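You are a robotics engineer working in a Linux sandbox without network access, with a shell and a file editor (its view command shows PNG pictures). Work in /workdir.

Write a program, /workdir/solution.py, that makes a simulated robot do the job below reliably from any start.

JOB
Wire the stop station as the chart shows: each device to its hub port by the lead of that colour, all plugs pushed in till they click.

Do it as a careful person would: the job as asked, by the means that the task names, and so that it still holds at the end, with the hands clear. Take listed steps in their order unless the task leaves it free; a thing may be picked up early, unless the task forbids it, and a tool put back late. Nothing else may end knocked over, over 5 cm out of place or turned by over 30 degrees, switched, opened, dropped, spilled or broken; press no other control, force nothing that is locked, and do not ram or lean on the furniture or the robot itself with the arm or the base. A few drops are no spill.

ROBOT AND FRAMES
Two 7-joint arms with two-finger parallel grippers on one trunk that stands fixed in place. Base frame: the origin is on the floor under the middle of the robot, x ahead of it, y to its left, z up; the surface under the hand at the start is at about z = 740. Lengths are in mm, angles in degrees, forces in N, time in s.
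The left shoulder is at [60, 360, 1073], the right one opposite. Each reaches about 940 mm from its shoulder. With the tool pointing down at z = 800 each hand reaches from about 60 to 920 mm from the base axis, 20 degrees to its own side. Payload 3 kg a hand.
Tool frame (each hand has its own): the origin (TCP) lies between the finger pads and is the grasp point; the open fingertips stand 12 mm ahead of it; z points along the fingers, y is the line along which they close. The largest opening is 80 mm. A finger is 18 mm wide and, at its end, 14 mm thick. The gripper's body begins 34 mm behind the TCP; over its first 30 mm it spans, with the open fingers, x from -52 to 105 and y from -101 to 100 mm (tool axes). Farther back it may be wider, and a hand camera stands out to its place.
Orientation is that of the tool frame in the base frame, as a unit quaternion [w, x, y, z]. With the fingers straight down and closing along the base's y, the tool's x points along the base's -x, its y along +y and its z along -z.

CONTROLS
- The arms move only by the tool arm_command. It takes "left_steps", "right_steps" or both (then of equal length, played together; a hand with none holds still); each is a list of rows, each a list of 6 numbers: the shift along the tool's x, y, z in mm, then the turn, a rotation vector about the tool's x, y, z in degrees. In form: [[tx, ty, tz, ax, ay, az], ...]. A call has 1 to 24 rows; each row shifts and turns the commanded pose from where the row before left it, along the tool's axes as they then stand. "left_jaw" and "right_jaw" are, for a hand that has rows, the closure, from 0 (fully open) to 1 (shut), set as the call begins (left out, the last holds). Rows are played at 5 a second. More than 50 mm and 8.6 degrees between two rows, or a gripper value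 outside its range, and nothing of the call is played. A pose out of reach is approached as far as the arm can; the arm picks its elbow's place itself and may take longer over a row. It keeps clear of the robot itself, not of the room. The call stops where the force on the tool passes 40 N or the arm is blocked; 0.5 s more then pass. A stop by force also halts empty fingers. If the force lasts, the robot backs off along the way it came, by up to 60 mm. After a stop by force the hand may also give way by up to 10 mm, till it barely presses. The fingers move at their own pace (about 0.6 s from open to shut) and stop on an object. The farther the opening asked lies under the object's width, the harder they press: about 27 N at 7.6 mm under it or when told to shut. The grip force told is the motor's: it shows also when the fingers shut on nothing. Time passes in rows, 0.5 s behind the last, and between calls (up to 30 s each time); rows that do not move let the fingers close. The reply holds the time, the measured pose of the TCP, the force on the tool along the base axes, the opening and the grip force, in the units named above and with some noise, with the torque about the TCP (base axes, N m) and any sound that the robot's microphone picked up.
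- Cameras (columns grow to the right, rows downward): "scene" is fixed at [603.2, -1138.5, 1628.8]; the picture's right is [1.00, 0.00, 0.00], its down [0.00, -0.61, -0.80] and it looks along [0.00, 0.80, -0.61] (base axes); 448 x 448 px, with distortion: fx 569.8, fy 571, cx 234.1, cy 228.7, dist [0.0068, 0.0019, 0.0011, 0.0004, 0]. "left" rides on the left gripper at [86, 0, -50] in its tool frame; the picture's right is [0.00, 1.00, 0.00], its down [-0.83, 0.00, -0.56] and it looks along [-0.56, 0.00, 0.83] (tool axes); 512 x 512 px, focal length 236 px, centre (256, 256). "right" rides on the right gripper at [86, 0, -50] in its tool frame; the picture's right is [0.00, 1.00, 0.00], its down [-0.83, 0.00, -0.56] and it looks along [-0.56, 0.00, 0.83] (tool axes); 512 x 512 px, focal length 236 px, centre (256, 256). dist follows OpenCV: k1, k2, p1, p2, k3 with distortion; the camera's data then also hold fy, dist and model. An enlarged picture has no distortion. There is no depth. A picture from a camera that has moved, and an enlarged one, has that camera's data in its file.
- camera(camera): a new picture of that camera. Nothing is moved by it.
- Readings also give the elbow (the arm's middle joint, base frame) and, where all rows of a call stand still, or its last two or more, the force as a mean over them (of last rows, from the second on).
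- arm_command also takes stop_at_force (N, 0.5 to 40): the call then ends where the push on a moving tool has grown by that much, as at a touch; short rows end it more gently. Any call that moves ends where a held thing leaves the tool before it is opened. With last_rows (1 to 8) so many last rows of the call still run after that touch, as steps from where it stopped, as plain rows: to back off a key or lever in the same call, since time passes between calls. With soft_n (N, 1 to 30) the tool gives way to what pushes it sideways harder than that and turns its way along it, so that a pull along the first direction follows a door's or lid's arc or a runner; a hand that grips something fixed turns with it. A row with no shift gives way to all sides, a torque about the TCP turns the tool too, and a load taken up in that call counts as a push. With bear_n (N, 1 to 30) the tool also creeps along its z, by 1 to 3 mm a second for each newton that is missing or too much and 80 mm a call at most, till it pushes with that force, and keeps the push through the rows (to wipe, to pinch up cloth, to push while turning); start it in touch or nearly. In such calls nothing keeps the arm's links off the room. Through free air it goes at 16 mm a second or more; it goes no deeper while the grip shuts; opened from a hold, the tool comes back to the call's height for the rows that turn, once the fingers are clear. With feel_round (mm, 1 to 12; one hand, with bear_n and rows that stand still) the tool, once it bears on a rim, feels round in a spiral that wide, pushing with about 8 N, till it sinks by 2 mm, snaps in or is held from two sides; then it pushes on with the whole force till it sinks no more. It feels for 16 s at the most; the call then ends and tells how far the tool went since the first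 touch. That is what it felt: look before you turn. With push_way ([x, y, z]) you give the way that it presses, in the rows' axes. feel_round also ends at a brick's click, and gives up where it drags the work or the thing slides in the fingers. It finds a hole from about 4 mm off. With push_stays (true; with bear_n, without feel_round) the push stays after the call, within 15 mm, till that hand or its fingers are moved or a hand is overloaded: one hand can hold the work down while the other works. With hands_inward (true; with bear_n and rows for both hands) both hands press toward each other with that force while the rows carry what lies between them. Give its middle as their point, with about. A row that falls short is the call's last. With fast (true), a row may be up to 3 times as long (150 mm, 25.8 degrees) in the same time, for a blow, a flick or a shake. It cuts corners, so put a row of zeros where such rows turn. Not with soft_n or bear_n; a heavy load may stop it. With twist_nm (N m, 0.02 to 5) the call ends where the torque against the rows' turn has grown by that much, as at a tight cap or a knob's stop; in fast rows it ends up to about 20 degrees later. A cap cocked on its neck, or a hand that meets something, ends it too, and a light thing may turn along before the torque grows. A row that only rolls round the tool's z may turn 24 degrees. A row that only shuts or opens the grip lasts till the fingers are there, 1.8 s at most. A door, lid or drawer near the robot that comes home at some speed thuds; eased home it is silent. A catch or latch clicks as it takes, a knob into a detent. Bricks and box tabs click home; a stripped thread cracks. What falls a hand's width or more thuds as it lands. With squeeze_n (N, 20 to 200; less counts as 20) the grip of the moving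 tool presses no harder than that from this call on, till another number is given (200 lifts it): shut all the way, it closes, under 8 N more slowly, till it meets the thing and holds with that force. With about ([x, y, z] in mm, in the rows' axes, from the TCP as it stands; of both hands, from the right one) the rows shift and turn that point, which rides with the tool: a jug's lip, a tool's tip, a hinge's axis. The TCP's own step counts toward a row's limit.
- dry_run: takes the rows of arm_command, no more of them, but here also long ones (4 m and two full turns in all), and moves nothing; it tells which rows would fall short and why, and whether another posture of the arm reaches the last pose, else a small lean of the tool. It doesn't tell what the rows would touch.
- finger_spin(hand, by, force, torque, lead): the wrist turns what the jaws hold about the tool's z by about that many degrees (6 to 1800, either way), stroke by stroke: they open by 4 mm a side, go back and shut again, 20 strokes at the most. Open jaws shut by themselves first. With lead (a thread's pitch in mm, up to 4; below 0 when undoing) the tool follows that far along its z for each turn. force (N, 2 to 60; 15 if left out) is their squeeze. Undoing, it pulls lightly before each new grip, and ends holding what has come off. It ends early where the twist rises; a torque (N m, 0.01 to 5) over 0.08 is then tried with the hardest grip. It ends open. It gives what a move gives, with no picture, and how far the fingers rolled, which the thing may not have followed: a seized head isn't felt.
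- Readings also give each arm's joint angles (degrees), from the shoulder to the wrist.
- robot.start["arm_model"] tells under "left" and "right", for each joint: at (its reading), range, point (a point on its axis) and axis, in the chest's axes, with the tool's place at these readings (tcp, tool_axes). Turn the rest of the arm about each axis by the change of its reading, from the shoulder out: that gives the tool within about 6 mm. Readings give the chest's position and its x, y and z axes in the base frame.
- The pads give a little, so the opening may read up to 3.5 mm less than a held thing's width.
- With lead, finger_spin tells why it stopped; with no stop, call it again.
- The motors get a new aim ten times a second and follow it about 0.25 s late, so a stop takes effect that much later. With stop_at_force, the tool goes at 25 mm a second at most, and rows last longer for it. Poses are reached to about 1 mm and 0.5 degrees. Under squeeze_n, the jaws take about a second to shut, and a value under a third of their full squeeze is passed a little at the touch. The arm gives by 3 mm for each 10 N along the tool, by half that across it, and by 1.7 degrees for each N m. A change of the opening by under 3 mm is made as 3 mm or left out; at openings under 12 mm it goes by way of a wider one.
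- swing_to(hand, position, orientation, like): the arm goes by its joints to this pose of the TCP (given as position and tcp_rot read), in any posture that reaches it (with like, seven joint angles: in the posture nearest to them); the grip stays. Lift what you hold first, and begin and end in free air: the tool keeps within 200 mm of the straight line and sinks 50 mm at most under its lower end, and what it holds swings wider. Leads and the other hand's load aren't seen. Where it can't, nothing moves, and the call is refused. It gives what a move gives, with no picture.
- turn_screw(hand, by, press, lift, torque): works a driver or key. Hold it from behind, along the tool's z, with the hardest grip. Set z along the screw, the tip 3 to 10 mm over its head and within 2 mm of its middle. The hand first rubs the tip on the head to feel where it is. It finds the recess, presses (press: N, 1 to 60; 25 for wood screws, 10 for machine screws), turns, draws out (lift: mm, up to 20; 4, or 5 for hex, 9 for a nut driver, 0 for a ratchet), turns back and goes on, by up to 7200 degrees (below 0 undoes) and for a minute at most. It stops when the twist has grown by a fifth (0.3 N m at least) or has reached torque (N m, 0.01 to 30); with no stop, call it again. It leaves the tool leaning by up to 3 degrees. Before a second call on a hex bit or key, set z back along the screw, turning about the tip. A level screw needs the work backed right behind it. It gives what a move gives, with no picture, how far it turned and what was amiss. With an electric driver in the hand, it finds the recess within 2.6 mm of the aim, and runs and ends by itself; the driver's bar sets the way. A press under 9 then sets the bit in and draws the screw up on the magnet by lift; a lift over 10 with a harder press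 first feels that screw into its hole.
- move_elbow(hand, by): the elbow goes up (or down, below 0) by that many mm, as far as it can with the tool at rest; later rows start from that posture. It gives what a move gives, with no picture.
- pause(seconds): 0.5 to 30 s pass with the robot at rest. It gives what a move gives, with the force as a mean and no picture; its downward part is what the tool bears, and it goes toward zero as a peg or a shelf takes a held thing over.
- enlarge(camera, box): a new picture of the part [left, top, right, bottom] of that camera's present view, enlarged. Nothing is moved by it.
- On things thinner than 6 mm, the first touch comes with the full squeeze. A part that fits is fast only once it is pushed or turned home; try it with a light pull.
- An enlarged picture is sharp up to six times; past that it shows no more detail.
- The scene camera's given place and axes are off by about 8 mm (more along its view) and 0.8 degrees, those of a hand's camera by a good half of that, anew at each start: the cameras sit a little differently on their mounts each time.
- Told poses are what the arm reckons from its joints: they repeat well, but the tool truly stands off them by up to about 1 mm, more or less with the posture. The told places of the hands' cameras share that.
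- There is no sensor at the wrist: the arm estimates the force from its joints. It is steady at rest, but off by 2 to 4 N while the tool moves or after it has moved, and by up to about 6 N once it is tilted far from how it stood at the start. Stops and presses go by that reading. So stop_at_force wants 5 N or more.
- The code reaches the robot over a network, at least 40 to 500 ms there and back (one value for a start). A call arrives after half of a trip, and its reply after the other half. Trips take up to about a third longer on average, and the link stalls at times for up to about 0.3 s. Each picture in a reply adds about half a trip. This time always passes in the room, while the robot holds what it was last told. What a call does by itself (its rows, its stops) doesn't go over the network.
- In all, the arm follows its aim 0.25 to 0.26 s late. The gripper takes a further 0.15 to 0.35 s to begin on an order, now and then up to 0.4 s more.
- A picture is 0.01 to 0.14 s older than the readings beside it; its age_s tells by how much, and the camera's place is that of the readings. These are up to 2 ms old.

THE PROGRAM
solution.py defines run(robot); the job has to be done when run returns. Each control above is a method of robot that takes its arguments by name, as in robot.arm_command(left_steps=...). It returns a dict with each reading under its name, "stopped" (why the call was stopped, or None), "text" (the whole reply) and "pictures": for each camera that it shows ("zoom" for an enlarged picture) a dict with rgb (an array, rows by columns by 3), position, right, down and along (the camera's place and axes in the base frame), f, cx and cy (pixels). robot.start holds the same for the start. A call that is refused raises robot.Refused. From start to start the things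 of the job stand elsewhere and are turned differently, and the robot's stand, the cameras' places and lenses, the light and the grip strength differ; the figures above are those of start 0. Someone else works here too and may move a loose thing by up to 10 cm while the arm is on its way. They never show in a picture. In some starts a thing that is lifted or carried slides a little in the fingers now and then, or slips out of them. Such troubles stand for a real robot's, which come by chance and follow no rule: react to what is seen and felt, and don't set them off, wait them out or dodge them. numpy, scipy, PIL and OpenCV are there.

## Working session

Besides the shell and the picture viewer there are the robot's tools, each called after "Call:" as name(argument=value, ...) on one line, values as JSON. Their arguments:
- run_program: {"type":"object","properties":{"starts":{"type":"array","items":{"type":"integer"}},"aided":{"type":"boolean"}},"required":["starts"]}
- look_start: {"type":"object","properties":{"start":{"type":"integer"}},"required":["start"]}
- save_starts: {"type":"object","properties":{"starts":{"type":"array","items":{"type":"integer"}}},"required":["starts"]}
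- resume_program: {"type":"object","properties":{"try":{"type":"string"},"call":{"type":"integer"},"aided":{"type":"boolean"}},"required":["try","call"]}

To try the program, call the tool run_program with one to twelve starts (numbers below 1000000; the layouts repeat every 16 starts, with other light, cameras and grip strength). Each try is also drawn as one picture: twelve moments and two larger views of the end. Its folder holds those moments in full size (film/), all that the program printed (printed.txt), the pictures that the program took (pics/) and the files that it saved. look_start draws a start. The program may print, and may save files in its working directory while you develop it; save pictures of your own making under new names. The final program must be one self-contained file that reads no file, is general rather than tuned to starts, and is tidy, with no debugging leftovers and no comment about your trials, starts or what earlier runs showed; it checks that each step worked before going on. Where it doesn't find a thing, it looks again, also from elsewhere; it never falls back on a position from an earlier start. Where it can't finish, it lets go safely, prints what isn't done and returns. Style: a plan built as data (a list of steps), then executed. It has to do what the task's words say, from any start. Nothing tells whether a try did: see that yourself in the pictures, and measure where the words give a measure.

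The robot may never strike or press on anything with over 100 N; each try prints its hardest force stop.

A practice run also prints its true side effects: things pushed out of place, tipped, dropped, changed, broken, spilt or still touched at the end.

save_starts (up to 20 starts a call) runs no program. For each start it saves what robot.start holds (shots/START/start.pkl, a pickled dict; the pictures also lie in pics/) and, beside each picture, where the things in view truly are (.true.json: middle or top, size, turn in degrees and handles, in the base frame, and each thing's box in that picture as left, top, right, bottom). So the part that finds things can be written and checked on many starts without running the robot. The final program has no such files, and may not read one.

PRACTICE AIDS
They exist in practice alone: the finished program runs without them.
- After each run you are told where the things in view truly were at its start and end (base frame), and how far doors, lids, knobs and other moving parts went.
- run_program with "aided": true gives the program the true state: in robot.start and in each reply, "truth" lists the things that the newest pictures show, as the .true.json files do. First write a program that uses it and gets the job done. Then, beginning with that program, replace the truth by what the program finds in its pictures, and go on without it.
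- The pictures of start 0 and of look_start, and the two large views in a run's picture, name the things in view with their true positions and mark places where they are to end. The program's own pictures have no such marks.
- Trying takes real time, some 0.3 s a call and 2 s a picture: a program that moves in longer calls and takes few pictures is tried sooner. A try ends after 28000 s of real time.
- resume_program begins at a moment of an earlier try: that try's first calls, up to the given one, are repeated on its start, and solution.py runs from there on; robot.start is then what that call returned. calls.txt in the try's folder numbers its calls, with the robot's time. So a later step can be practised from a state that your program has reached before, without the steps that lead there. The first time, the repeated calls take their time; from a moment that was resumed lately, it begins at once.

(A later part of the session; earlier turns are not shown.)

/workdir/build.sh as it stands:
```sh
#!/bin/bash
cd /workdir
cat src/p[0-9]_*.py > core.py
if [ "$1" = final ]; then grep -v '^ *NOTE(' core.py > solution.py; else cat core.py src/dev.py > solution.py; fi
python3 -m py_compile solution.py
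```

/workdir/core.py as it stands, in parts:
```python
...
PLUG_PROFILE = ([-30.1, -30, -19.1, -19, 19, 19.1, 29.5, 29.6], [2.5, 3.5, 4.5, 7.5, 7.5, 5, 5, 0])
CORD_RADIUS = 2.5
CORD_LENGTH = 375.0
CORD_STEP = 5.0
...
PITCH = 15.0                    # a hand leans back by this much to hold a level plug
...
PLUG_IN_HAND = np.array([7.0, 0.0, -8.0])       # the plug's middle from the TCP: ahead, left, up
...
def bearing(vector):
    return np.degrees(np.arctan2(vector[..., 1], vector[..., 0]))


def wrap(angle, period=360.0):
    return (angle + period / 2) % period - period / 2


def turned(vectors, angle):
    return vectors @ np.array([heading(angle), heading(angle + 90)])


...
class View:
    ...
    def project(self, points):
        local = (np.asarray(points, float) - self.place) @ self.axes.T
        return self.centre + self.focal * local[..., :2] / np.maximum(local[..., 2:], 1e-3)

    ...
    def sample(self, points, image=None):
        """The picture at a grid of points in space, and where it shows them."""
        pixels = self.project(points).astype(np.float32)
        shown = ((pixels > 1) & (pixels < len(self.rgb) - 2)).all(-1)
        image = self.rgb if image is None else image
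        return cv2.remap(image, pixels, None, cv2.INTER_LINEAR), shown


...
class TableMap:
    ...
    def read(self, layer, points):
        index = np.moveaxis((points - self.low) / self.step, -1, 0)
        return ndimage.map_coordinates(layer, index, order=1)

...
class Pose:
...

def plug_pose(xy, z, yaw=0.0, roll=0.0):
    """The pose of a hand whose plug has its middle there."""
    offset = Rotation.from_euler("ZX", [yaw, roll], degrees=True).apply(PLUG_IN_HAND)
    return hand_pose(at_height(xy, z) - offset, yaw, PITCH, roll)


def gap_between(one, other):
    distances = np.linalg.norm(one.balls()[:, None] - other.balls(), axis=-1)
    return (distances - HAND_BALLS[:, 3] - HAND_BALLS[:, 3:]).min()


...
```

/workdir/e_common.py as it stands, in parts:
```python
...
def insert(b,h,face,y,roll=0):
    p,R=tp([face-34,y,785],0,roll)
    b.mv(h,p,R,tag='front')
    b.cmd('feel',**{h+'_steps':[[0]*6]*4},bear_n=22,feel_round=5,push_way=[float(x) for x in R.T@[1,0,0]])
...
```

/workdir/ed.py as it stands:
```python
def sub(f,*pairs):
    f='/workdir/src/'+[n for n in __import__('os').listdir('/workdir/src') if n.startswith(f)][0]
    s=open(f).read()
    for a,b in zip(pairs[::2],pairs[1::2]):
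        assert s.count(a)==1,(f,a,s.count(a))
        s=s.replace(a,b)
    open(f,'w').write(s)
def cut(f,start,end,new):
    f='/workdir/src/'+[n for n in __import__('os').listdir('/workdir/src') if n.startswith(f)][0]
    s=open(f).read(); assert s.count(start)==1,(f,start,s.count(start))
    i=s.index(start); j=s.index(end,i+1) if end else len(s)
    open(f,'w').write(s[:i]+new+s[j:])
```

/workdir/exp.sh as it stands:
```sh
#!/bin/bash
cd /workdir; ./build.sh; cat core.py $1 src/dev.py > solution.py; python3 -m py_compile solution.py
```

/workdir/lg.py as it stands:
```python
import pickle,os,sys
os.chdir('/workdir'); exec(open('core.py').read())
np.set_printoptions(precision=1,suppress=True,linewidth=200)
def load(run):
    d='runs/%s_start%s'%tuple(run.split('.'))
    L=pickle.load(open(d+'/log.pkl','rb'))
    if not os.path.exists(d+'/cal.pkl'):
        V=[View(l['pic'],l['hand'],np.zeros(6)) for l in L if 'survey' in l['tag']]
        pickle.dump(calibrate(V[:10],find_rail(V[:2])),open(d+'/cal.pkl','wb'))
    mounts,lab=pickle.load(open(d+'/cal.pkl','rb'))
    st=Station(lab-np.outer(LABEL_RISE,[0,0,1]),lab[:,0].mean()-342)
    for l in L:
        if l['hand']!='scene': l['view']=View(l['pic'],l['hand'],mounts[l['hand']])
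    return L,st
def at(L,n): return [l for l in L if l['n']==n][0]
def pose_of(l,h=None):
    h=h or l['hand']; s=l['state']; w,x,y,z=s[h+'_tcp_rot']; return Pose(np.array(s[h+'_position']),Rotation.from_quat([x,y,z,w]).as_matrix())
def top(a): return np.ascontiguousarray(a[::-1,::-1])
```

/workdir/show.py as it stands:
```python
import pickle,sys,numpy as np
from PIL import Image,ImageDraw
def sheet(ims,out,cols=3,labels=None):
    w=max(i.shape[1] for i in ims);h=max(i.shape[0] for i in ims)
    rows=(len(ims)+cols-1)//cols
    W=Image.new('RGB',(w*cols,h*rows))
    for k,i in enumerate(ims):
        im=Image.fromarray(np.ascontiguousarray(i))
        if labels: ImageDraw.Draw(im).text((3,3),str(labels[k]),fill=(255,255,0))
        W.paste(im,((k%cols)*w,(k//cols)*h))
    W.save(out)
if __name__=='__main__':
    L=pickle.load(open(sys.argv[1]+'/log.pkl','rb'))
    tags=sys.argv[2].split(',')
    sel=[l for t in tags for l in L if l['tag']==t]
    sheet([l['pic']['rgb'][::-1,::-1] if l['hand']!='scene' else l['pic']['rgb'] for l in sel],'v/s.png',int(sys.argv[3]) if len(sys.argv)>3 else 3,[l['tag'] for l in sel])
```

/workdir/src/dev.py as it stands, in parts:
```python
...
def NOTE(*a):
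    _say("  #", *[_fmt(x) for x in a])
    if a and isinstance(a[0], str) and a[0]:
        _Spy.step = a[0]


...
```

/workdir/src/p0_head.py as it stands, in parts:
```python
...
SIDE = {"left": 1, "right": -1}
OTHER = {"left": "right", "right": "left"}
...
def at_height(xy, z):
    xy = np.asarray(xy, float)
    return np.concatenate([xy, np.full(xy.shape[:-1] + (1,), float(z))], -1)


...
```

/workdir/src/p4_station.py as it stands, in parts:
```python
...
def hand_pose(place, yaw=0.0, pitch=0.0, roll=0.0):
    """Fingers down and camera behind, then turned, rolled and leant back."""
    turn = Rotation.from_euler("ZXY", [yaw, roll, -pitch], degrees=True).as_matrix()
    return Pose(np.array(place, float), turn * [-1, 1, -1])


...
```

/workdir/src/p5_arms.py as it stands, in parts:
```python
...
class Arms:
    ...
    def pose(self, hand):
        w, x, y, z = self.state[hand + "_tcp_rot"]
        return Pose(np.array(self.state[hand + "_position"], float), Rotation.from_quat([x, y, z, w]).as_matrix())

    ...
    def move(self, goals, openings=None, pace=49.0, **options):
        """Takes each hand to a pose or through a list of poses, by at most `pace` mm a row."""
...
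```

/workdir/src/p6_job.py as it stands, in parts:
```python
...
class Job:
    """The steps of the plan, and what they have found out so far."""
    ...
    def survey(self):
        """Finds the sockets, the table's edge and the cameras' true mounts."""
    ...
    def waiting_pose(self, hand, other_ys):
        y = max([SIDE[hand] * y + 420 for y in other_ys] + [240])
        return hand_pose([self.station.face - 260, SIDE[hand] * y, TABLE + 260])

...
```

```bash
cd /workdir && python3 sm.py 019; grep -v "camera\|plug(" runs/019_start1/trace.txt | cut -c1-170 | head -90
```

```text
start1 (1)  
    31:blue-Tl(0.2) * * * * 62:red-Dr(4.3) 74:red-Dr(-2.4) 86:red-Dr(-2.4) 98:red-Dr(-1.8) 110:red-Tr(-5.2) CRASH <run_path>.Trouble: the second red plug does not lie free
start3 (3)  
    30:green-Tl(2.7) * * * * 62:yellow-Tl(4.0) * * * *
start6 (6)  
    31:white-Tl(0.9) * * * * 65:blue-Dl(5.1) 77:blue-Tl(-5.9) CRASH <run_path>.Trouble: the blue lead has moved
  # survey
1 t 1.2 l [539.8, 220.1, 1010.0] F [-0.2, -0.1, 1.0] w 80.1   
1 t 1.2 r [540.1, -220.2, 1009.8] F [-0.1, -0.6, -0.7] w 80.1   
1 t 1.2 l [539.8, 220.1, 1010.0] F [-0.2, -0.1, 1.0] w 80.1   
1 t 1.2 r [540.1, -220.2, 1009.8] F [-0.1, -0.6, -0.7] w 80.1   
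4 t 5.6 l [539.5, 219.8, 1010.1] F [-0.9, -0.6, -0.3] w 80.1   
4 t 5.6 l [539.5, 219.8, 1010.1] F [-0.9, -0.6, -0.3] w 80.1   
5 t 9.4 r [540.4, -219.9, 1010.2] F [-0.3, -2.4, -0.8] w 80.1   
5 t 9.4 r [540.4, -219.9, 1010.2] F [-0.3, -2.4, -0.8] w 80.1   
6 t 11.7 l [563.4, 145.2, 910.3] F [-1.0, 0.6, 1.3] w 80.1   
6 t 11.7 r [561.9, -155.3, 909.7] F [-1.9, -0.9, -1.5] w 80.1   
6 t 11.7 l [563.4, 145.2, 910.3] F [-1.0, 0.6, 1.3] w 80.1   
6 t 11.7 r [561.9, -155.3, 909.7] F [-1.9, -0.9, -1.5] w 80.1   
9 t 14.2 l [647.8, 184.3, 899.7] F [-0.7, 0.1, 1.3] w 80.1   
9 t 14.2 r [647.4, -195.5, 899.5] F [-1.0, -0.3, 0.6] w 80.1   
9 t 14.2 l [647.8, 184.3, 899.7] F [-0.7, 0.1, 1.3] w 80.1   
9 t 14.2 r [647.4, -195.5, 899.5] F [-1.0, -0.3, 0.6] w 80.1   
12 t 16.7 l [688.3, 144.6, 845.1] F [-0.3, 0.7, 1.2] w 80.1   
12 t 16.7 r [689.1, -156.3, 845.4] F [-0.9, -1.6, -2.3] w 80.1   
12 t 16.7 l [688.3, 144.6, 845.1] F [-0.3, 0.7, 1.2] w 80.1   
12 t 16.7 r [689.1, -156.3, 845.4] F [-0.9, -1.6, -2.3] w 80.1   
15 t 18.5 l [688.4, 144.9, 889.0] F [0.2, 0.3, -0.3] w 80.1   
15 t 18.5 r [688.7, -156.6, 889.8] F [1.0, -1.4, -1.8] w 80.1   
15 t 18.5 l [688.4, 144.9, 889.0] F [0.2, 0.3, -0.3] w 80.1   
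15 t 18.5 r [688.7, -156.6, 889.8] F [1.0, -1.4, -1.8] w 80.1   
16 t 20.0 l [637.9, 184.3, 865.8] F [0.8, -1.2, 1.5] w 80.1   
16 t 20.0 r [638.5, -196.1, 865.3] F [-0.8, -0.2, -1.3] w 80.1   
16 t 20.0 l [637.9, 184.3, 865.8] F [0.8, -1.2, 1.5] w 80.1   
16 t 20.0 r [638.5, -196.1, 865.3] F [-0.8, -0.2, -1.3] w 80.1   
19 t 23.2 l [638.0, 184.3, 889.6] F [-0.2, -1.5, 0.6] w 80.1   
19 t 23.2 r [638.8, -195.7, 890.0] F [-0.4, -1.8, -2.6] w 80.1   
19 t 23.2 l [638.0, 184.3, 889.6] F [-0.2, -1.5, 0.6] w 80.1   
19 t 23.2 r [638.8, -195.7, 890.0] F [-0.4, -1.8, -2.6] w 80.1   
20 t 25.2 l [508.3, 234.2, 1039.9] F [1.5, 1.6, 0.7] w 80.1   
20 t 25.2 r [507.6, -204.5, 1040.4] F [1.1, 0.0, 0.1] w 80.1   
20 t 25.2 l [508.3, 234.2, 1039.9] F [1.5, 1.6, 0.7] w 80.1   
20 t 25.2 r [507.6, -204.5, 1040.4] F [1.1, 0.0, 0.1] w 80.1   
  # 744.2679766299202 [744.2  34.7 785.1] 400.0
  # chart
23 t 28.2 l [604.7, 150.8, 1080.1] F [-1.4, -0.9, 2.3] w 80.1   
23 t 28.2 r [604.0, -149.7, 1080.1] F [-1.7, -1.4, -1.6] w 80.1   
23 t 28.2 l [604.7, 150.8, 1080.1] F [-1.4, -0.9, 2.3] w 80.1   
23 t 28.2 r [604.0, -149.7, 1080.1] F [-1.7, -1.4, -1.6] w 80.1   
[-87.0, 15.3, 108.9, 133.1, -85.4, 26.5, 89.2] [-85.5, 16.7, 107.9, 133.2, -86.8, 27.6, 89.7]
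26 t 32.5 l [544.5, 109.8, 940.1] F [-0.3, 0.6, 0.6] w 80.1   
26 t 32.5 r [543.5, -169.9, 970.1] F [-1.0, -1.8, 0.1] w 80.1   
26 t 32.5 l [544.5, 109.8, 940.1] F [-0.3, 0.6, 0.6] w 80.1   
26 t 32.5 r [543.5, -169.9, 970.1] F [-1.0, -1.8, 0.1] w 80.1   
  # side
  # lay
28 t 36.5 l [504.0, 235.6, 1040.5] F [0.1, -0.5, -0.1] w 80.1   
28 t 36.5 r [504.6, -202.6, 1039.7] F [-1.1, -2.5, -2.0] w 80.1   
28 t 36.5 l [504.0, 235.6, 1040.5] F [0.1, -0.5, -0.1] w 80.1   
28 t 36.5 r [504.6, -202.6, 1039.7] F [-1.1, -2.5, -2.0] w 80.1   
31 t 39.2 r [504.4, -202.3, 1040.1] F [1.6, -2.0, -1.5] w 80.1   
31 t 39.2 r [504.4, -202.3, 1040.1] F [1.6, -2.0, -1.5] w 80.1   
  # 
      4.8 white drag left 3.8 [514. 252.] -> [[469.0, 252.0], [424.0, 252.0]]
      5.0 red drag right 4.3 [ 500. -288.] -> [[454.0, -277.0], [406.0, -277.0]]
  # take_first_plug
32 t 44.1 l [609.5, 74.1, 877.9] F [-0.3, 1.1, 0.8] w 29.4   
32 t 44.1 r [484.0, -344.7, 999.3] F [0.3, -2.2, -1.2] w 80.1   
32 t 44.1 l [609.5, 74.1, 877.9] F [-0.3, 1.1, 0.8] w 29.4   
32 t 44.1 r [484.0, -344.7, 999.3] F [0.3, -2.2, -1.2] w 80.1   
33 t 45.4 l [596.5, 70.7, 832.7] F [-1.2, 0.0, 1.0] w 29.4   
33 t 45.4 l [596.5, 70.7, 832.7] F [-1.2, 0.0, 1.0] w 29.4   
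35 t 47.8 l [610.0, 74.7, 772.2] F [-0.1, -0.3, 2.4] w 29.4   
35 t 47.8 l [610.0, 74.7, 772.2] F [-0.1, -0.3, 2.4] w 29.4   
36 t 50.1 l [610.8, 74.4, 756.2] F [-0.5, -0.8, 2.4] w 29.4   
36 t 50.1 l [610.8, 74.4, 756.2] F [-0.5, -0.8, 2.4] w 29.4   
37 t 51.8 l [610.8, 74.5, 756.3] F [-0.7, -0.7, 2.5] w 14.0  held [ 9.5  0.6 -8.3] tilt 90  
37 t 51.8 l [610.8, 74.5, 756.3] F [-0.7, -0.7, 2.5] w 14.0  held [ 9.5  0.6 -8.3] tilt 90  
38 t 55.5 l [518.5, 186.4, 786.9] F [-1.3, 0.5, 0.5] w 14.0  held [ 8.7  0.3 -8.4] tilt 90  
38 t 55.5 l [518.5, 186.4, 786.9] F [-1.3, 0.5, 0.5] w 14.0  held [ 8.7  0.3 -8.4] tilt 90  
[-37.9, 41.9, 39.0, 134.1, -95.3, 0.7, 85.1] [-100.2, 54.9, 108.4, 142.6, -54.4, 72.4, 42.8]
  # take_second_plug
39 t 58.6 r [606.2, 20.6, 831.0] F [0.4, -1.0, 0.1] w 29.7   
39 t 58.6 r [606.2, 20.6, 831.0] F [0.4, -1.0, 0.1] w 29.7   
41 t 60.7 r [617.9, 31.3, 773.1] F [1.4, -2.7, -1.2] w 29.7   
41 t 60.7 r [617.9, 31.3, 773.1] F [1.4, -2.7, -1.2] w 29.7   
42 t 63.0 r [616.8, 32.4, 755.2] F [0.1, -0.6, -1.0] w 29.7   
42 t 63.0 r [616.8, 32.4, 755.2] F [0.1, -0.6, -1.0] w 29.7   
43 t 64.3 r [617.0, 32.0, 755.1] F [-0.3, -0.7, 0.1] w 14.0  held [10.4 -0.4 -8.2] tilt 90  
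43 t 64.3 r [617.0, 32.0, 755.1] F [-0.3, -0.7, 0.1] w 14.0  held [10.4 -0.4 -8.2] tilt 90  
[-37.8, 41.9, 39.0, 134.1, -95.1, 0.7, 84.9] [-7.3, 66.9, 53.4, 94.8, -83.8, 55.1, 97.2]
  # carry_to_rail
44 t 68.6 l [690.6, 36.5, 842.5] F [-2.0, 1.7, -0.3] w 14.0  held [ 9.4  1.3 -8.4] tilt 90  
44 t 68.6 r [682.6, -207.7, 831.5] F [-0.7, -0.8, -0.3] w 14.0  held [10.4  0.1 -7.7] tilt 90  
44 t 68.6 l [690.6, 36.5, 842.5] F [-2.0, 1.7, -0.3] w 14.0  held [ 9.4  1.3 -8.4] tilt 90  
44 t 68.6 r [682.6, -207.7, 831.5] F [-0.7, -0.8, -0.3] w 14.0  held [10.4  0.1 -7.7] tilt 90  
```

```bash
cd /workdir && uniq runs/019_start1/trace.txt | awk '/^110 /,/Trouble/' | grep "#\|take\|^\[" | cut -c1-200; uniq runs/019_start6/trace.txt | awk '/^77 /,/Trouble/' | grep "#\|take\|^\[" | cut -c1-200; grep "^\[" runs/019_start3/trace.txt; python3 - <<'E'
exec(open('lg.py').read())
from show import sheet
ims=[];labs=[]
for run in ('019.1','019.6','019.3'):
    L=pickle.load(open('runs/%s_start%s/log.pkl'%tuple(run.split('.')),'rb')); seen=set()
    for l in L:
        if l['n'] in seen: continue
        seen.add(l['n'])
        if 'inhand' in l['tag'] or ('side' in l['tag'] and run=='019.1') or (run=='019.3' and 'plug_into' in l['tag'] and l['n']>70) or (run=='019.6' and l['n']>78):
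            ims.append(l['pic']['rgb'][::-1,::-1]); labs.append(run+' '+l['tag'])
sheet(ims,'v/s.png',4,labs); print(ims[1].shape)
E
```

```text
  # 
      -5.2 red take right 0.8 Lplug(600,-243,4 deg,0.96) Rplug(597,-311,1 deg,0.94) aside[ 536. -427.  787.]
      8.5 yellow take right 7.2 Lplug(544,-111,28 deg,0.97) Rplug(568,-157,28 deg,0.96) aside[ 559. -305.  787.]
  # take_first_plug
  # plug(597,-311,1 deg,0.94) plug(598,-311,0 deg,0.91) plug(599,-243,4 deg,0.93)
[-92.4, 36.2, 110.9, 141.7, -39.5, 59.7, 45.4] [-85.0, 54.1, 56.5, 138.5, -60.8, 19.2, 17.6]
  # take_second_plug
  # plug(600,-243,4 deg,0.96) plug(621,-257,22 deg,0.90)
  File "solution.py", line 965, in take_second_plug
  # 
      -5.9 blue take left 0.0 Lplug(642,46,-15 deg,0.95) Rplug(637,9,-8 deg,0.97) aside[586. 196. 787.]
  # take_first_plug
  # plug(642,46,-15 deg,0.95) plug(657,36,-17 deg,0.73)
  File "solution.py", line 945, in take_first_plug
[-84.7, 17.0, 107.3, 133.1, -86.3, 28.3, 89.0] [-87.9, 14.8, 109.7, 133.2, -85.1, 25.8, 89.2]
[-87.7, 56.5, 58.2, 139.7, -66.5, 21.3, 21.0] [-94.6, 33.3, 112.7, 142.0, -36.9, 58.1, 43.3]
[-87.6, 56.5, 58.1, 139.6, -66.5, 21.3, 21.0] [37.5, 79.5, 32.8, 43.2, -52.7, 63.9, 92.3]
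[-39.3, 53.8, 54.8, 112.0, -67.7, 31.0, 56.7] [-17.4, 51.2, 45.8, 102.1, -57.8, 30.3, 61.2]
[-39.2, 53.8, 54.7, 111.9, -67.7, 30.9, 56.6] [-18.6, 50.1, 46.7, 101.0, -52.3, 32.8, 55.3]
[-37.0, 53.3, 56.6, 107.8, -61.5, 35.1, 53.2] [-100.7, 33.3, 114.6, 143.3, -36.0, 57.8, 39.4]
[-9.4, 51.3, 40.0, 113.0, -84.0, 13.3, 98.8] [-115.9, 61.8, 103.7, 135.2, -60.7, 79.2, 20.3]
[-9.6, 51.4, 40.0, 113.0, -83.8, 13.3, 98.1] [-37.0, 74.5, 63.1, 102.7, -96.0, 55.8, 73.0]
[-45.8, 48.8, 51.4, 116.4, -61.1, 25.4, 46.8] [-21.5, 77.5, 71.6, 90.7, -87.9, 55.2, 71.7]
[-45.7, 48.8, 51.4, 116.4, -61.1, 25.4, 46.8] [-22.4, 76.5, 72.8, 89.8, -84.4, 57.2, 68.7]
[-43.5, 49.2, 54.6, 111.5, -53.8, 32.2, 42.2] [-79.6, 63.3, 105.8, 138.6, -60.7, 79.9, 60.2]
(512, 512, 3)
```

View /workdir/v/s.png

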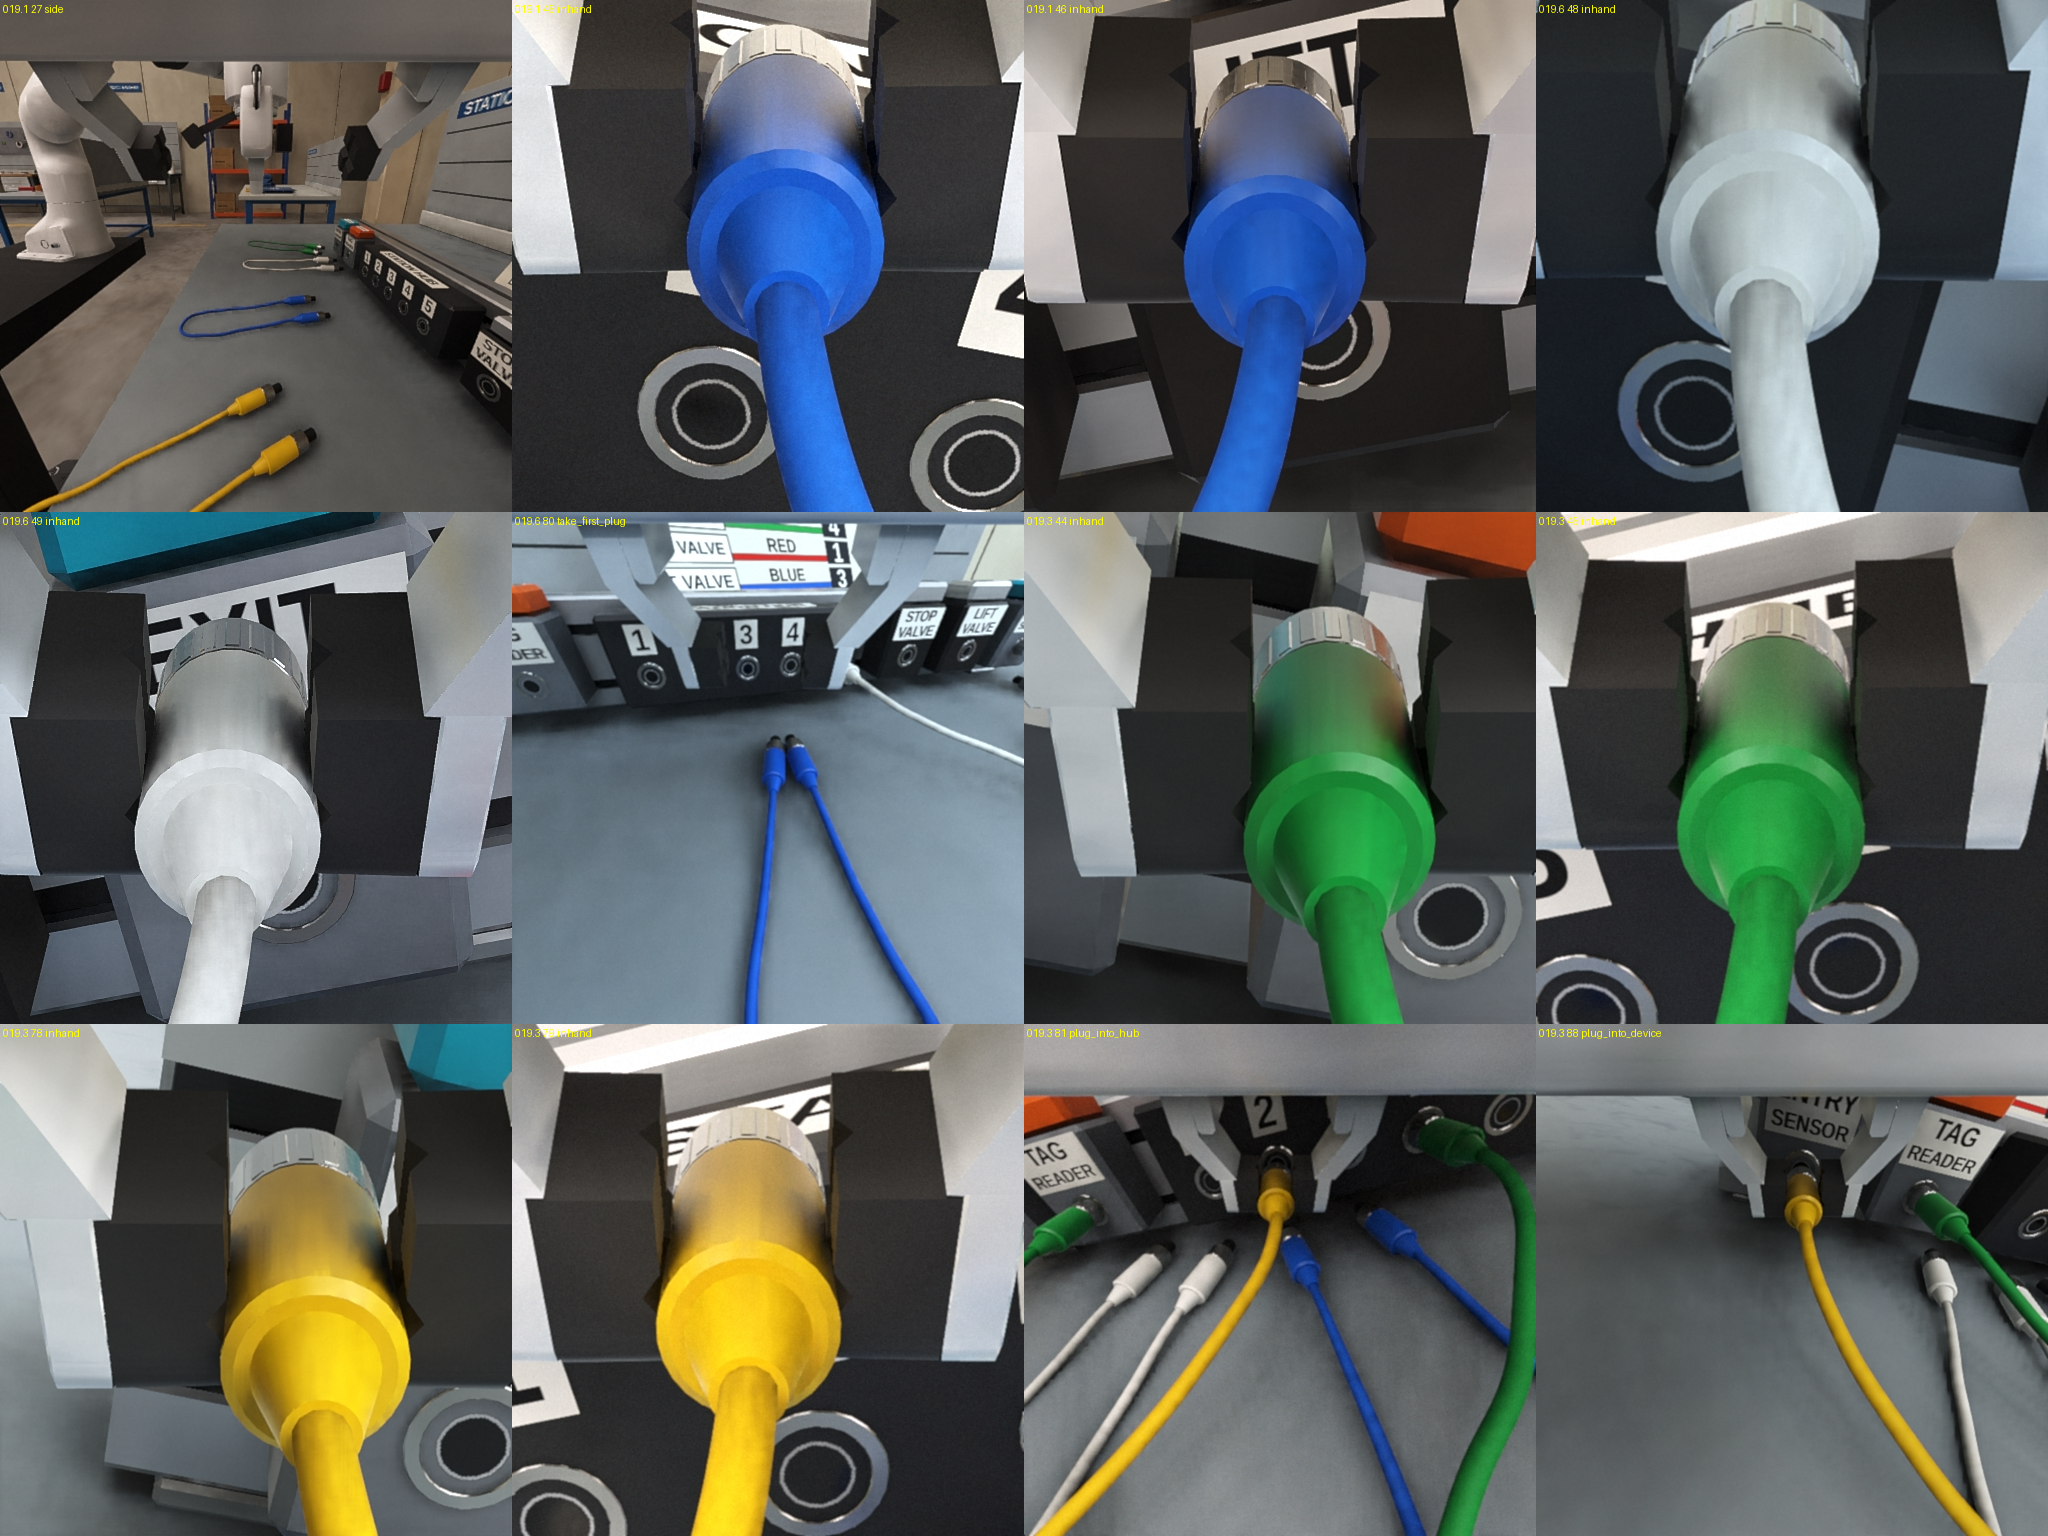

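```bash
cd /workdir && cat > e7.py <<'E'
def run(robot):
    job = Job(robot); arms = job.arms
    NOTE("survey"); job.survey()
    for hand, idx in (("left", (0, 1, 3)), ("right", (7, 8, 9))):
        arms.move({OTHER[hand]: job.waiting_pose(OTHER[hand], [0])})
        for i in idx:
            x, y, z = job.station.sockets[i]
            for pitch, roll in ((-8, 0), (0, 0), (0, 12), (7, 12)):
                arms.move({hand: hand_pose([x - 25, y, 835], 0, pitch, -SIDE[hand] * roll)}, {hand: 15})
                try:
                    arms.move({hand: hand_pose([x - 25, y, 778], 0, pitch, -SIDE[hand] * roll)}, pace=4.0, stop_at_force=7)
                except Trouble:
                    pass
                print(i, pitch, roll, arms.pose(hand).place[2])
                arms.move({hand: arms.pose(hand).at_height(845)})
        arms.move({hand: job.waiting_pose(hand, [0])})
E
./exp.sh e7.py
```

```text
(no output)
```

Call:
run_program(starts=[0])

```text
start 0: the program ran to its end; ended at 174 s after 98 calls; force stops 0; side effects: none; picture: runs/020_start0/film.png
truly, at the start (base frame, mm): yellow lead middle [609.0, -226.0, 743.0]; yellow plug middle [724.0, -191.0, 747.0], turned -86.0 degrees; yellow plug middle [728.0, -243.0, 747.0], turned -86.0 degrees; green lead middle [442.0, 309.0, 743.0]; green plug middle [555.0, 351.0, 747.0], turned -82.0 degrees; green plug middle [562.0, 299.0, 747.0], turned -82.0 degrees; red lead middle [630.0, -397.0, 743.0]; red plug middle [748.0, -374.0, 747.0], turned -91.0 degrees; red plug middle [747.0, -426.0, 747.0], turned -91.0 degrees; blue lead middle [528.0, -24.0, 743.0]; blue plug middle [607.0, 67.0, 747.0], turned -54.0 degrees; blue plug middle [638.0, 25.0, 747.0], turned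 -53.0 degrees; white lead middle [607.0, 101.0, 743.0]; white plug middle [708.0, 100.0, 747.0], turned -79.0 degrees; white plug middle [718.0, 49.0, 747.0], turned -79.0 degrees
truly, at the end (base frame, mm): yellow lead middle [609.0, -226.0, 743.0]; yellow plug middle [724.0, -191.0, 747.0], turned -86.0 degrees; yellow plug middle [728.0, -243.0, 747.0], turned -86.0 degrees; green lead middle [442.0, 309.0, 743.0]; green plug middle [555.0, 351.0, 747.0], turned -82.0 degrees; green plug middle [562.0, 299.0, 747.0], turned -82.0 degrees; red lead middle [630.0, -397.0, 743.0]; red plug middle [748.0, -374.0, 747.0], turned -91.0 degrees; red plug middle [747.0, -426.0, 747.0], turned -91.0 degrees; blue lead middle [528.0, -24.0, 743.0]; blue plug middle [607.0, 67.0, 747.0], turned -54.0 degrees; blue plug middle [638.0, 25.0, 747.0], turned -53.0 degrees; white lead middle [607.0, 101.0, 743.0]; white plug middle [708.0, 100.0, 747.0], turned -79.0 degrees; white plug middle [718.0, 49.0, 747.0], turned -79.0 degrees
0 -8 0 806.0
0 0 0 798.6
0 0 12 802.8
0 7 12 798.6
1 -8 0 805.9
1 0 0 798.9
1 0 12 802.7
1 7 12 798.8
3 -8 0 789.8
3 0 0 782.4
3 0 12 786.8
3 7 12 783.4
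7 -8 0 806.4
7 0 0 799.2
7 0 12 802.9
7 7 12 798.6
8 -8 0 806.5
8 0 0 798.8
8 0 12 802.7
8 7 12 799.0
9 -8 0 806.8
9 0 0 799.0
9 0 12 803.2
9 7 12 799.2
```

```bash
cd /workdir && paste - - - - < runs/020_start0/printed.txt
```

```text
0 -8 0 806.0	0 0 0 798.6	0 0 12 802.8	0 7 12 798.6
1 -8 0 805.9	1 0 0 798.9	1 0 12 802.7	1 7 12 798.8
3 -8 0 789.8	3 0 0 782.4	3 0 12 786.8	3 7 12 783.4
7 -8 0 806.4	7 0 0 799.2	7 0 12 802.9	7 7 12 798.6
8 -8 0 806.5	8 0 0 798.8	8 0 12 802.7	8 7 12 799.0
9 -8 0 806.8	9 0 0 799.0	9 0 12 803.2	9 7 12 799.2
```

```bash
cd /workdir && python3 - <<'E'
import sys; sys.path.insert(0,'/workdir')
from ed import *
cut('p4','def plug_pose(','def gap_between(','''def hold_of(place, tilt=0.0, yaw=0.0):
    """A plug's pose in the tool's frame, from where it sits ahead, left and up, and how its nose is raised."""
    level = hand_pose(place, 0, PITCH).axes.T
    return Pose(level @ place, level @ Rotation.from_euler("ZY", [yaw, -tilt], degrees=True).as_matrix())


def plug_pose(xy, z, yaw=0.0, roll=0.0, hold=hold_of(PLUG_IN_HAND)):
    """The pose of a hand whose plug lies level and has its middle there."""
    axes = Rotation.from_euler("ZX", [yaw, roll], degrees=True).as_matrix() @ hold.axes.T
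    return Pose(at_height(xy, z) - axes @ hold.place, axes)


''')
E
cat src/p[0-9]_*.py > core.py
python3 - <<'E'
exec(open('lg.py').read())
print(plug_pose([1,2],3,20,10).axes-hand_pose([0,0,0],20,PITCH,10).axes,plug_pose([0,0],0).place)
L=pickle.load(open('runs/019_start3/log.pkl','rb'))
seen=set();L=[l for l in L if not(l['n'] in seen or seen.add(l['n']))]
pickle.dump(L,open('runs/019_start3/log.pkl','wb'))
for s in (1,6):
    L=pickle.load(open('runs/019_start%d/log.pkl'%s,'rb')); seen=set();L=[l for l in L if not(l['n'] in seen or seen.add(l['n']))]; pickle.dump(L,open('runs/019_start%d/log.pkl'%s,'wb'))
L,st=load('019.3')
for n in (78,81):
    l=at(L,n); P=pose_of(l); print({k:(np.array(v)@P.axes).round(3).tolist() if k in('right','down','along') else v for k,v in l['pic'].items() if k!='rgb'})
# overlay of a ring model
ims=[]
for run in ('019.3','019.6','019.1'):
  L,st=load(run)
  for l in [l for l in L if 'inhand' in l['tag']][:2]:
    P=pose_of(l); t=min([t for t in l['truth'] if 'plug' in t['name']],key=lambda t:np.linalg.norm(t['centre']-P.place))
    F=P.axes@hand_pose([0,0,0],0,15).axes.T; im=np.ascontiguousarray(l['pic']['rgb']).copy(); print(t['centre'],t['yaw'],t['tilt'],(t['centre']-P.place)@F)
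    for al,r in ((-29.5,3.3),(-18.5,7.5),(10,7.5),(19,7.5)):
        a=np.radians(np.arange(0,360,6)); pts=np.array(t['centre'])+np.c_[np.full(60,al),r*np.sin(a),r*np.cos(a)]@F.T
        for u,v in l['view'].project(pts): cv2.circle(im,(int(u),int(v)),1,(255,0,0),-1)
    ims.append(top(im)[:420,100:412])
cv2.imwrite('v/s.png',np.hstack(ims)[...,::-1])
E
```

```text
[[0. 0. 0.]
 [0. 0. 0.]
 [0. 0. 0.]] [-7.  0.  8.]
{'position': array([582.9, 266.9, 857.9]), 'right': [-0.0, 1.0, -0.0], 'down': [-0.827, 0.0, -0.562], 'along': [-0.562, 0.0, 0.827], 'f': 1210.5, 'cx': 256.0, 'cy': -174.1, 'age_s': 0.033}
{'position': array([605.7,  18.2, 818.2]), 'right': [-0.001, 1.0, 0.001], 'down': [-0.827, -0.0, -0.562], 'along': [-0.562, -0.001, 0.827], 'f': 236.4, 'cx': 256.0, 'cy': 256.0, 'age_s': 0.044}
[691.0, 179.0, 825.0] -90.0 90 [ 9.8 -0.1 -7.7]
[699.0, -56.0, 836.0] -90.0 90 [ 8.6 -0.7 -8.1]
[698.0, -46.0, 834.0] -90.0 90 [ 7.6 -0.1 -8.5]
[688.0, -281.0, 826.0] -90.0 89 [ 8.2 -0.5 -7.5]
[700.0, 35.0, 834.0] -90.0 90 [ 9.4  0.3 -8.6]
[693.0, -206.0, 824.0] -90.0 90 [10.4  0.1 -7.7]
```

View /workdir/v/s.png

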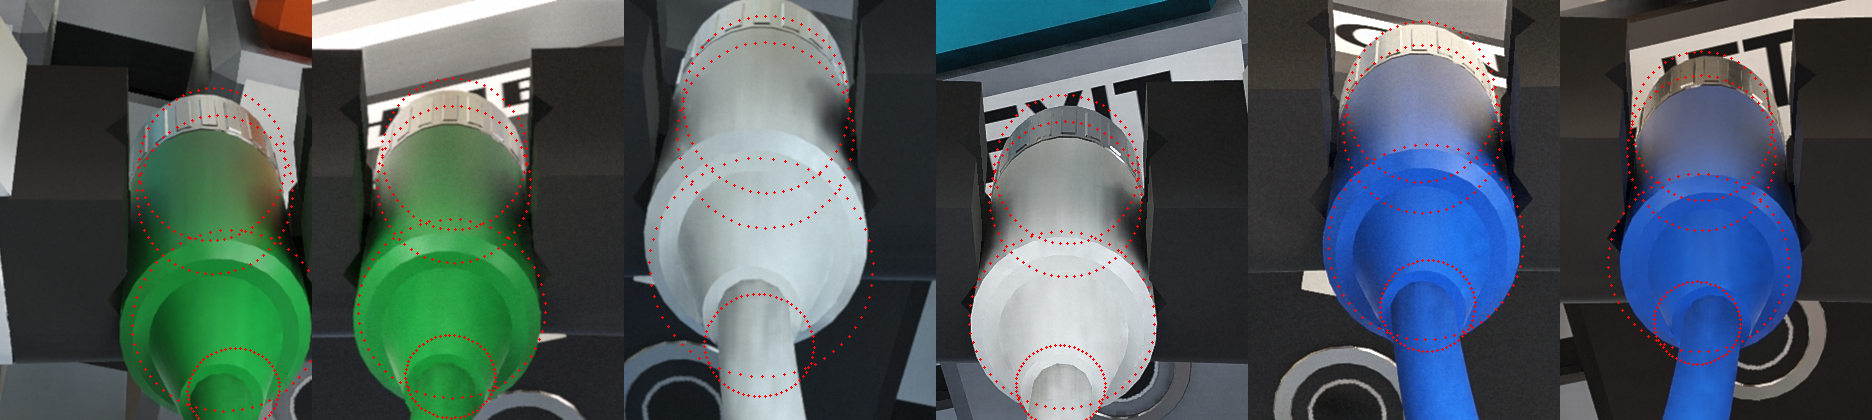

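```bash
cd /workdir && python3 - <<'E'
import sys; sys.path.insert(0,'/workdir')
from ed import *
sub('p0','''CORD_RADIUS = 2.5
''','''# A held plug's edges as its hand's camera sees them: along it, radius, degrees to each side of the top.
PLUG_RINGS = ((-29.7, 2.5, 75), (-18.5, 7.5, 135), (10.0, 7.2, 50), (19.0, 7.4, 50))
CORD_RADIUS = 2.5
''')
sub('p4','''def gap_between(''','''def find_hold(view, pose):
    """How the plug sits in the hand, from its edges in an enlarged picture; and how well they match."""
    rings = [(along, radius, angle) for along, radius, arc in PLUG_RINGS
             for angle in np.radians(np.arange(-arc, arc + 1, 25 / radius ** 0.5))]
    along, radius, angle = np.transpose(rings)
    level = pose.axes @ hand_pose([0, 0, 0], 0, PITCH).axes.T
    image = cv2.GaussianBlur(np.sqrt(view.rgb), (0, 0), 1.3)

    def match(holds, width):
        holds = np.atleast_2d(holds)
        turns = Rotation.from_euler("ZY", holds[:, [4, 3]] * [1, -1], degrees=True).as_matrix()
        sides = []
        for size in (radius - width, radius + width):
            local = np.stack([along, size * np.sin(angle), size * np.cos(angle)])
            points = pose.place + (holds[:, None, :3] + (turns @ local).swapaxes(1, 2)) @ level.T
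            sides.append(view.sample(points, image)[0])
        contrast = np.linalg.norm(sides[0] - sides[1], axis=-1)
        return (contrast / (contrast + 1)).mean(1)

    starts = []
    for tilt in np.arange(-14, 31, 2.0):
        shifts = np.array(list(product(range(-12, 13, 3), (-1, -0.5, 0, 0.5, 1), np.arange(-10, 7, 0.5))))
        holds = np.hstack([PLUG_IN_HAND + shifts, np.tile([tilt, 0], (len(shifts), 1))])
        scores = match(holds, 0.4)
        starts.append((scores.max(), *holds[scores.argmax()]))
    fits = [optimize.minimize(lambda hold: -match(hold, 0.2)[0], start, method="Nelder-Mead", options=dict(
        initial_simplex=start + np.vstack([np.zeros(5), np.diag([2, 0.3, 0.3, 1.5, 1.5])]), xatol=0.05, fatol=1e-4))
            for _, *start in sorted(starts)[-5:]]
    best = min(fits, key=lambda fit: fit.fun)
    return best.x, -best.fun


def gap_between(''')
E
cat src/p[0-9]_*.py > core.py
cat > t14.py <<'E'
exec(open('/workdir/lg.py').read())
import time
if len(sys.argv)>1 and sys.argv[1][0]=='p': PITCH=float(sys.argv.pop(1)[1:])
ims=[];E=[]
for run in sys.argv[1:]:
  L,st=load(run)
  for l in [l for l in L if l['box'] and 'chart' not in l['tag']]:
    P=pose_of(l); t=min([t for t in l['truth'] if 'plug' in t['name']],key=lambda t:np.linalg.norm(t['centre']-P.place))
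    F=P.axes@hand_pose([0,0,0],0,PITCH).axes.T; im=np.ascontiguousarray(l['pic']['rgb']).copy()
    t0=time.time(); h,s=find_hold(l['view'],P); H=hold_of(h[:3],h[3],h[4]); A=P.axes@H.axes; c=P.place+P.axes@H.place
    tilt=np.degrees(np.arcsin(A[2,0])); e=np.r_[c-t['centre'],tilt-(t['tilt']-90),wrap(bearing(A[:,0])-t['yaw']-90,180)]
    E.append(e)
    print(run,l['n'],t['name'][:5],h,'%.2f'%s,'err',e,'%.1fs'%(time.time()-t0))
    for al,r,arc in PLUG_RINGS:
        a=np.radians(np.arange(-arc,arc,8)); pts=c+np.c_[np.full(len(a),al),r*np.sin(a),r*np.cos(a)]@A.T
        for u,v in l['view'].project(pts): cv2.circle(im,(int(round(u)),int(round(v))),1,(255,0,255),-1)
    ims.append(top(im)[:,106:406])
print('mean',np.mean(E,0),'sd',np.std(E,0))
while len(ims)%6: ims.append(ims[0]*0)
cv2.imwrite('v/s.png',np.vstack([np.hstack(ims[i:i+6]) for i in range(0,min(len(ims),18),6)])[...,::-1])
E
python3 t14.py p15 019.3 019.6 019.1
```

```text
019.3 44 green [ 8.8  0.9 -8.1  0.2  0. ] 0.71 err [-1.   0.9 -0.6 -0.2 -0.2] 0.4s
019.3 45 green [ 7.6 -0.3 -8.7  0.2  0.1] 0.70 err [-1.   0.5 -0.6  0.3 -0.1] 0.4s
019.3 78 yello [ 8.7  0.8 -8.7  0.5  0.3] 0.73 err [-1.7  0.7 -0.5 -0.3 -0.2] 0.4s
019.3 79 yello [10.6  0.1 -8.7 -0.3  0.8] 0.73 err [-0.7 -0.3 -0.2  0.1  0.7] 0.4s
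019.6 48 white [ 8.2  0.3 -7.  -0.2  0.1] 0.74 err [ 0.6  0.7  1.4 -0.4 -0.3] 0.4s
019.6 49 white [ 7.1 -0.8 -7.9 -0.8 -0.3] 0.77 err [-1.1 -0.2 -0.4  0.2 -0.4] 0.4s
019.1 45 blue  [ 7.9  0.7 -8.5  0.1  0.1] 0.75 err [-1.5  0.4  0.1 -0.1  0.1] 0.4s
019.1 46 blue  [ 9.2 -0.8 -7.7 -0.6  0.3] 0.76 err [-1.2 -0.9 -0.2 -0.7  0.3] 0.4s
mean [-0.9  0.2 -0.1 -0.1 -0. ] sd [0.7 0.6 0.6 0.3 0.4]
```

```bash
cd /workdir && cat > t15.py <<'E'
import re,glob,sys,numpy as np
from core import turned,wrap
P=r'plug\((-?\d+),(-?\d+),(-?\d+) deg'
D=[];T=[]
for f in sorted(sum([glob.glob('runs/%s_*/trace.txt'%r) for r in sys.argv[1:]],[])):
    L=open(f).read().split('\n')
    for i,l in enumerate(L):
        if l.strip()=='#' and ' take ' in L[i+1]:
            first=L[i+1].split()[3]; a=np.array(re.search(r'aside\[(.*)\]',L[i+1])[1].split(),float)
        if l.startswith('  # take_second'):
            seen=[]
            for m in L[i+1:]:
                if m.startswith('  # plug('): seen.append(np.array(re.findall(P,m),float))
                elif m.startswith('  #'): break
            if seen and len(seen[-1])>1:
                p,q=seen[0][0],seen[-1][1]; s=1 if first=='right' else -1
                d=turned(q[:2]-p[:2],-p[2]); o=turned(a[:2]-p[:2],-p[2])
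                D.append([-o[0],-s*o[1],d[0],s*d[1],s*wrap(q[2]-p[2]),len(seen)])
D=np.array(D); np.set_printoptions(precision=0,suppress=True)
if len(D)<45: print(D[np.argsort(D[:,0])].tolist().__repr__() and ' '.join(str(d) for d in D[np.argsort(D[:,0])]))
print(len(D),np.percentile(D,[5,25,50,75,95],axis=0))
E
python3 t15.py 017 018 019
```

```text
[ 75. 178.  -1.  -0.  15.   1.] [ 76. 179.  14.  -7.  20.   2.] [ 76. 179.  13. -11.  19.   2.] [ 76. 179.  -2.  -3.  16.   1.] [ 76. 179.   9. -14.  18.   2.] [ 76. 180.  -2.  -5.  26.   1.] [ 76. 179.  15. -14.  19.   2.] [ 76. 178.  24. -52.   8.   2.] [ 76. 179.  13.  -8.  19.   2.] [ 77. 178.   7.   0.  18.   1.] [ 77. 179.  20. -15.  18.   1.] [ 77. 178.  24. -11.  16.   2.] [ 77. 178.   7.  -9.  17.   1.] [ 77. 178.  28. -38.  10.   2.] [ 77. 178.   1.   3.  13.   1.] [ 77. 178.  10.  -4.  11.   1.] [ 77. 178.   9.  -8.  19.   1.] [ 78. 179.  12. -10.  21.   2.] [ 78. 178.  11.  -9.  17.   2.] [ 78. 177.  27. -54.   5.   2.] [ 78. 178.  27. -18.  15.   2.] [ 78. 178.  14. -14.  15.   2.] [ 78. 178.   7.  -6.  18.   1.] [ 78. 178.  15. -12.  16.   2.] [ 78. 177.   1.   2.  12.   1.] [ 79. 177.   6.  -3.  16.   1.] [ 86. 174.  10.  -9.  11.   2.] [105. 176.   8.  -8.  18.   1.] [112. 158.  14. -11.   5.   2.] [177. 102.  -8. -34. -22.   2.]
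30 [[ 76. 165.  -2. -46.   5.   1.]
 [ 76. 178.   7. -14.  12.   1.]
 [ 77. 178.  11.  -9.  16.   2.]
 [ 78. 179.  15.  -6.  18.   2.]
 [109. 179.  27.   1.  21.   2.]]
```

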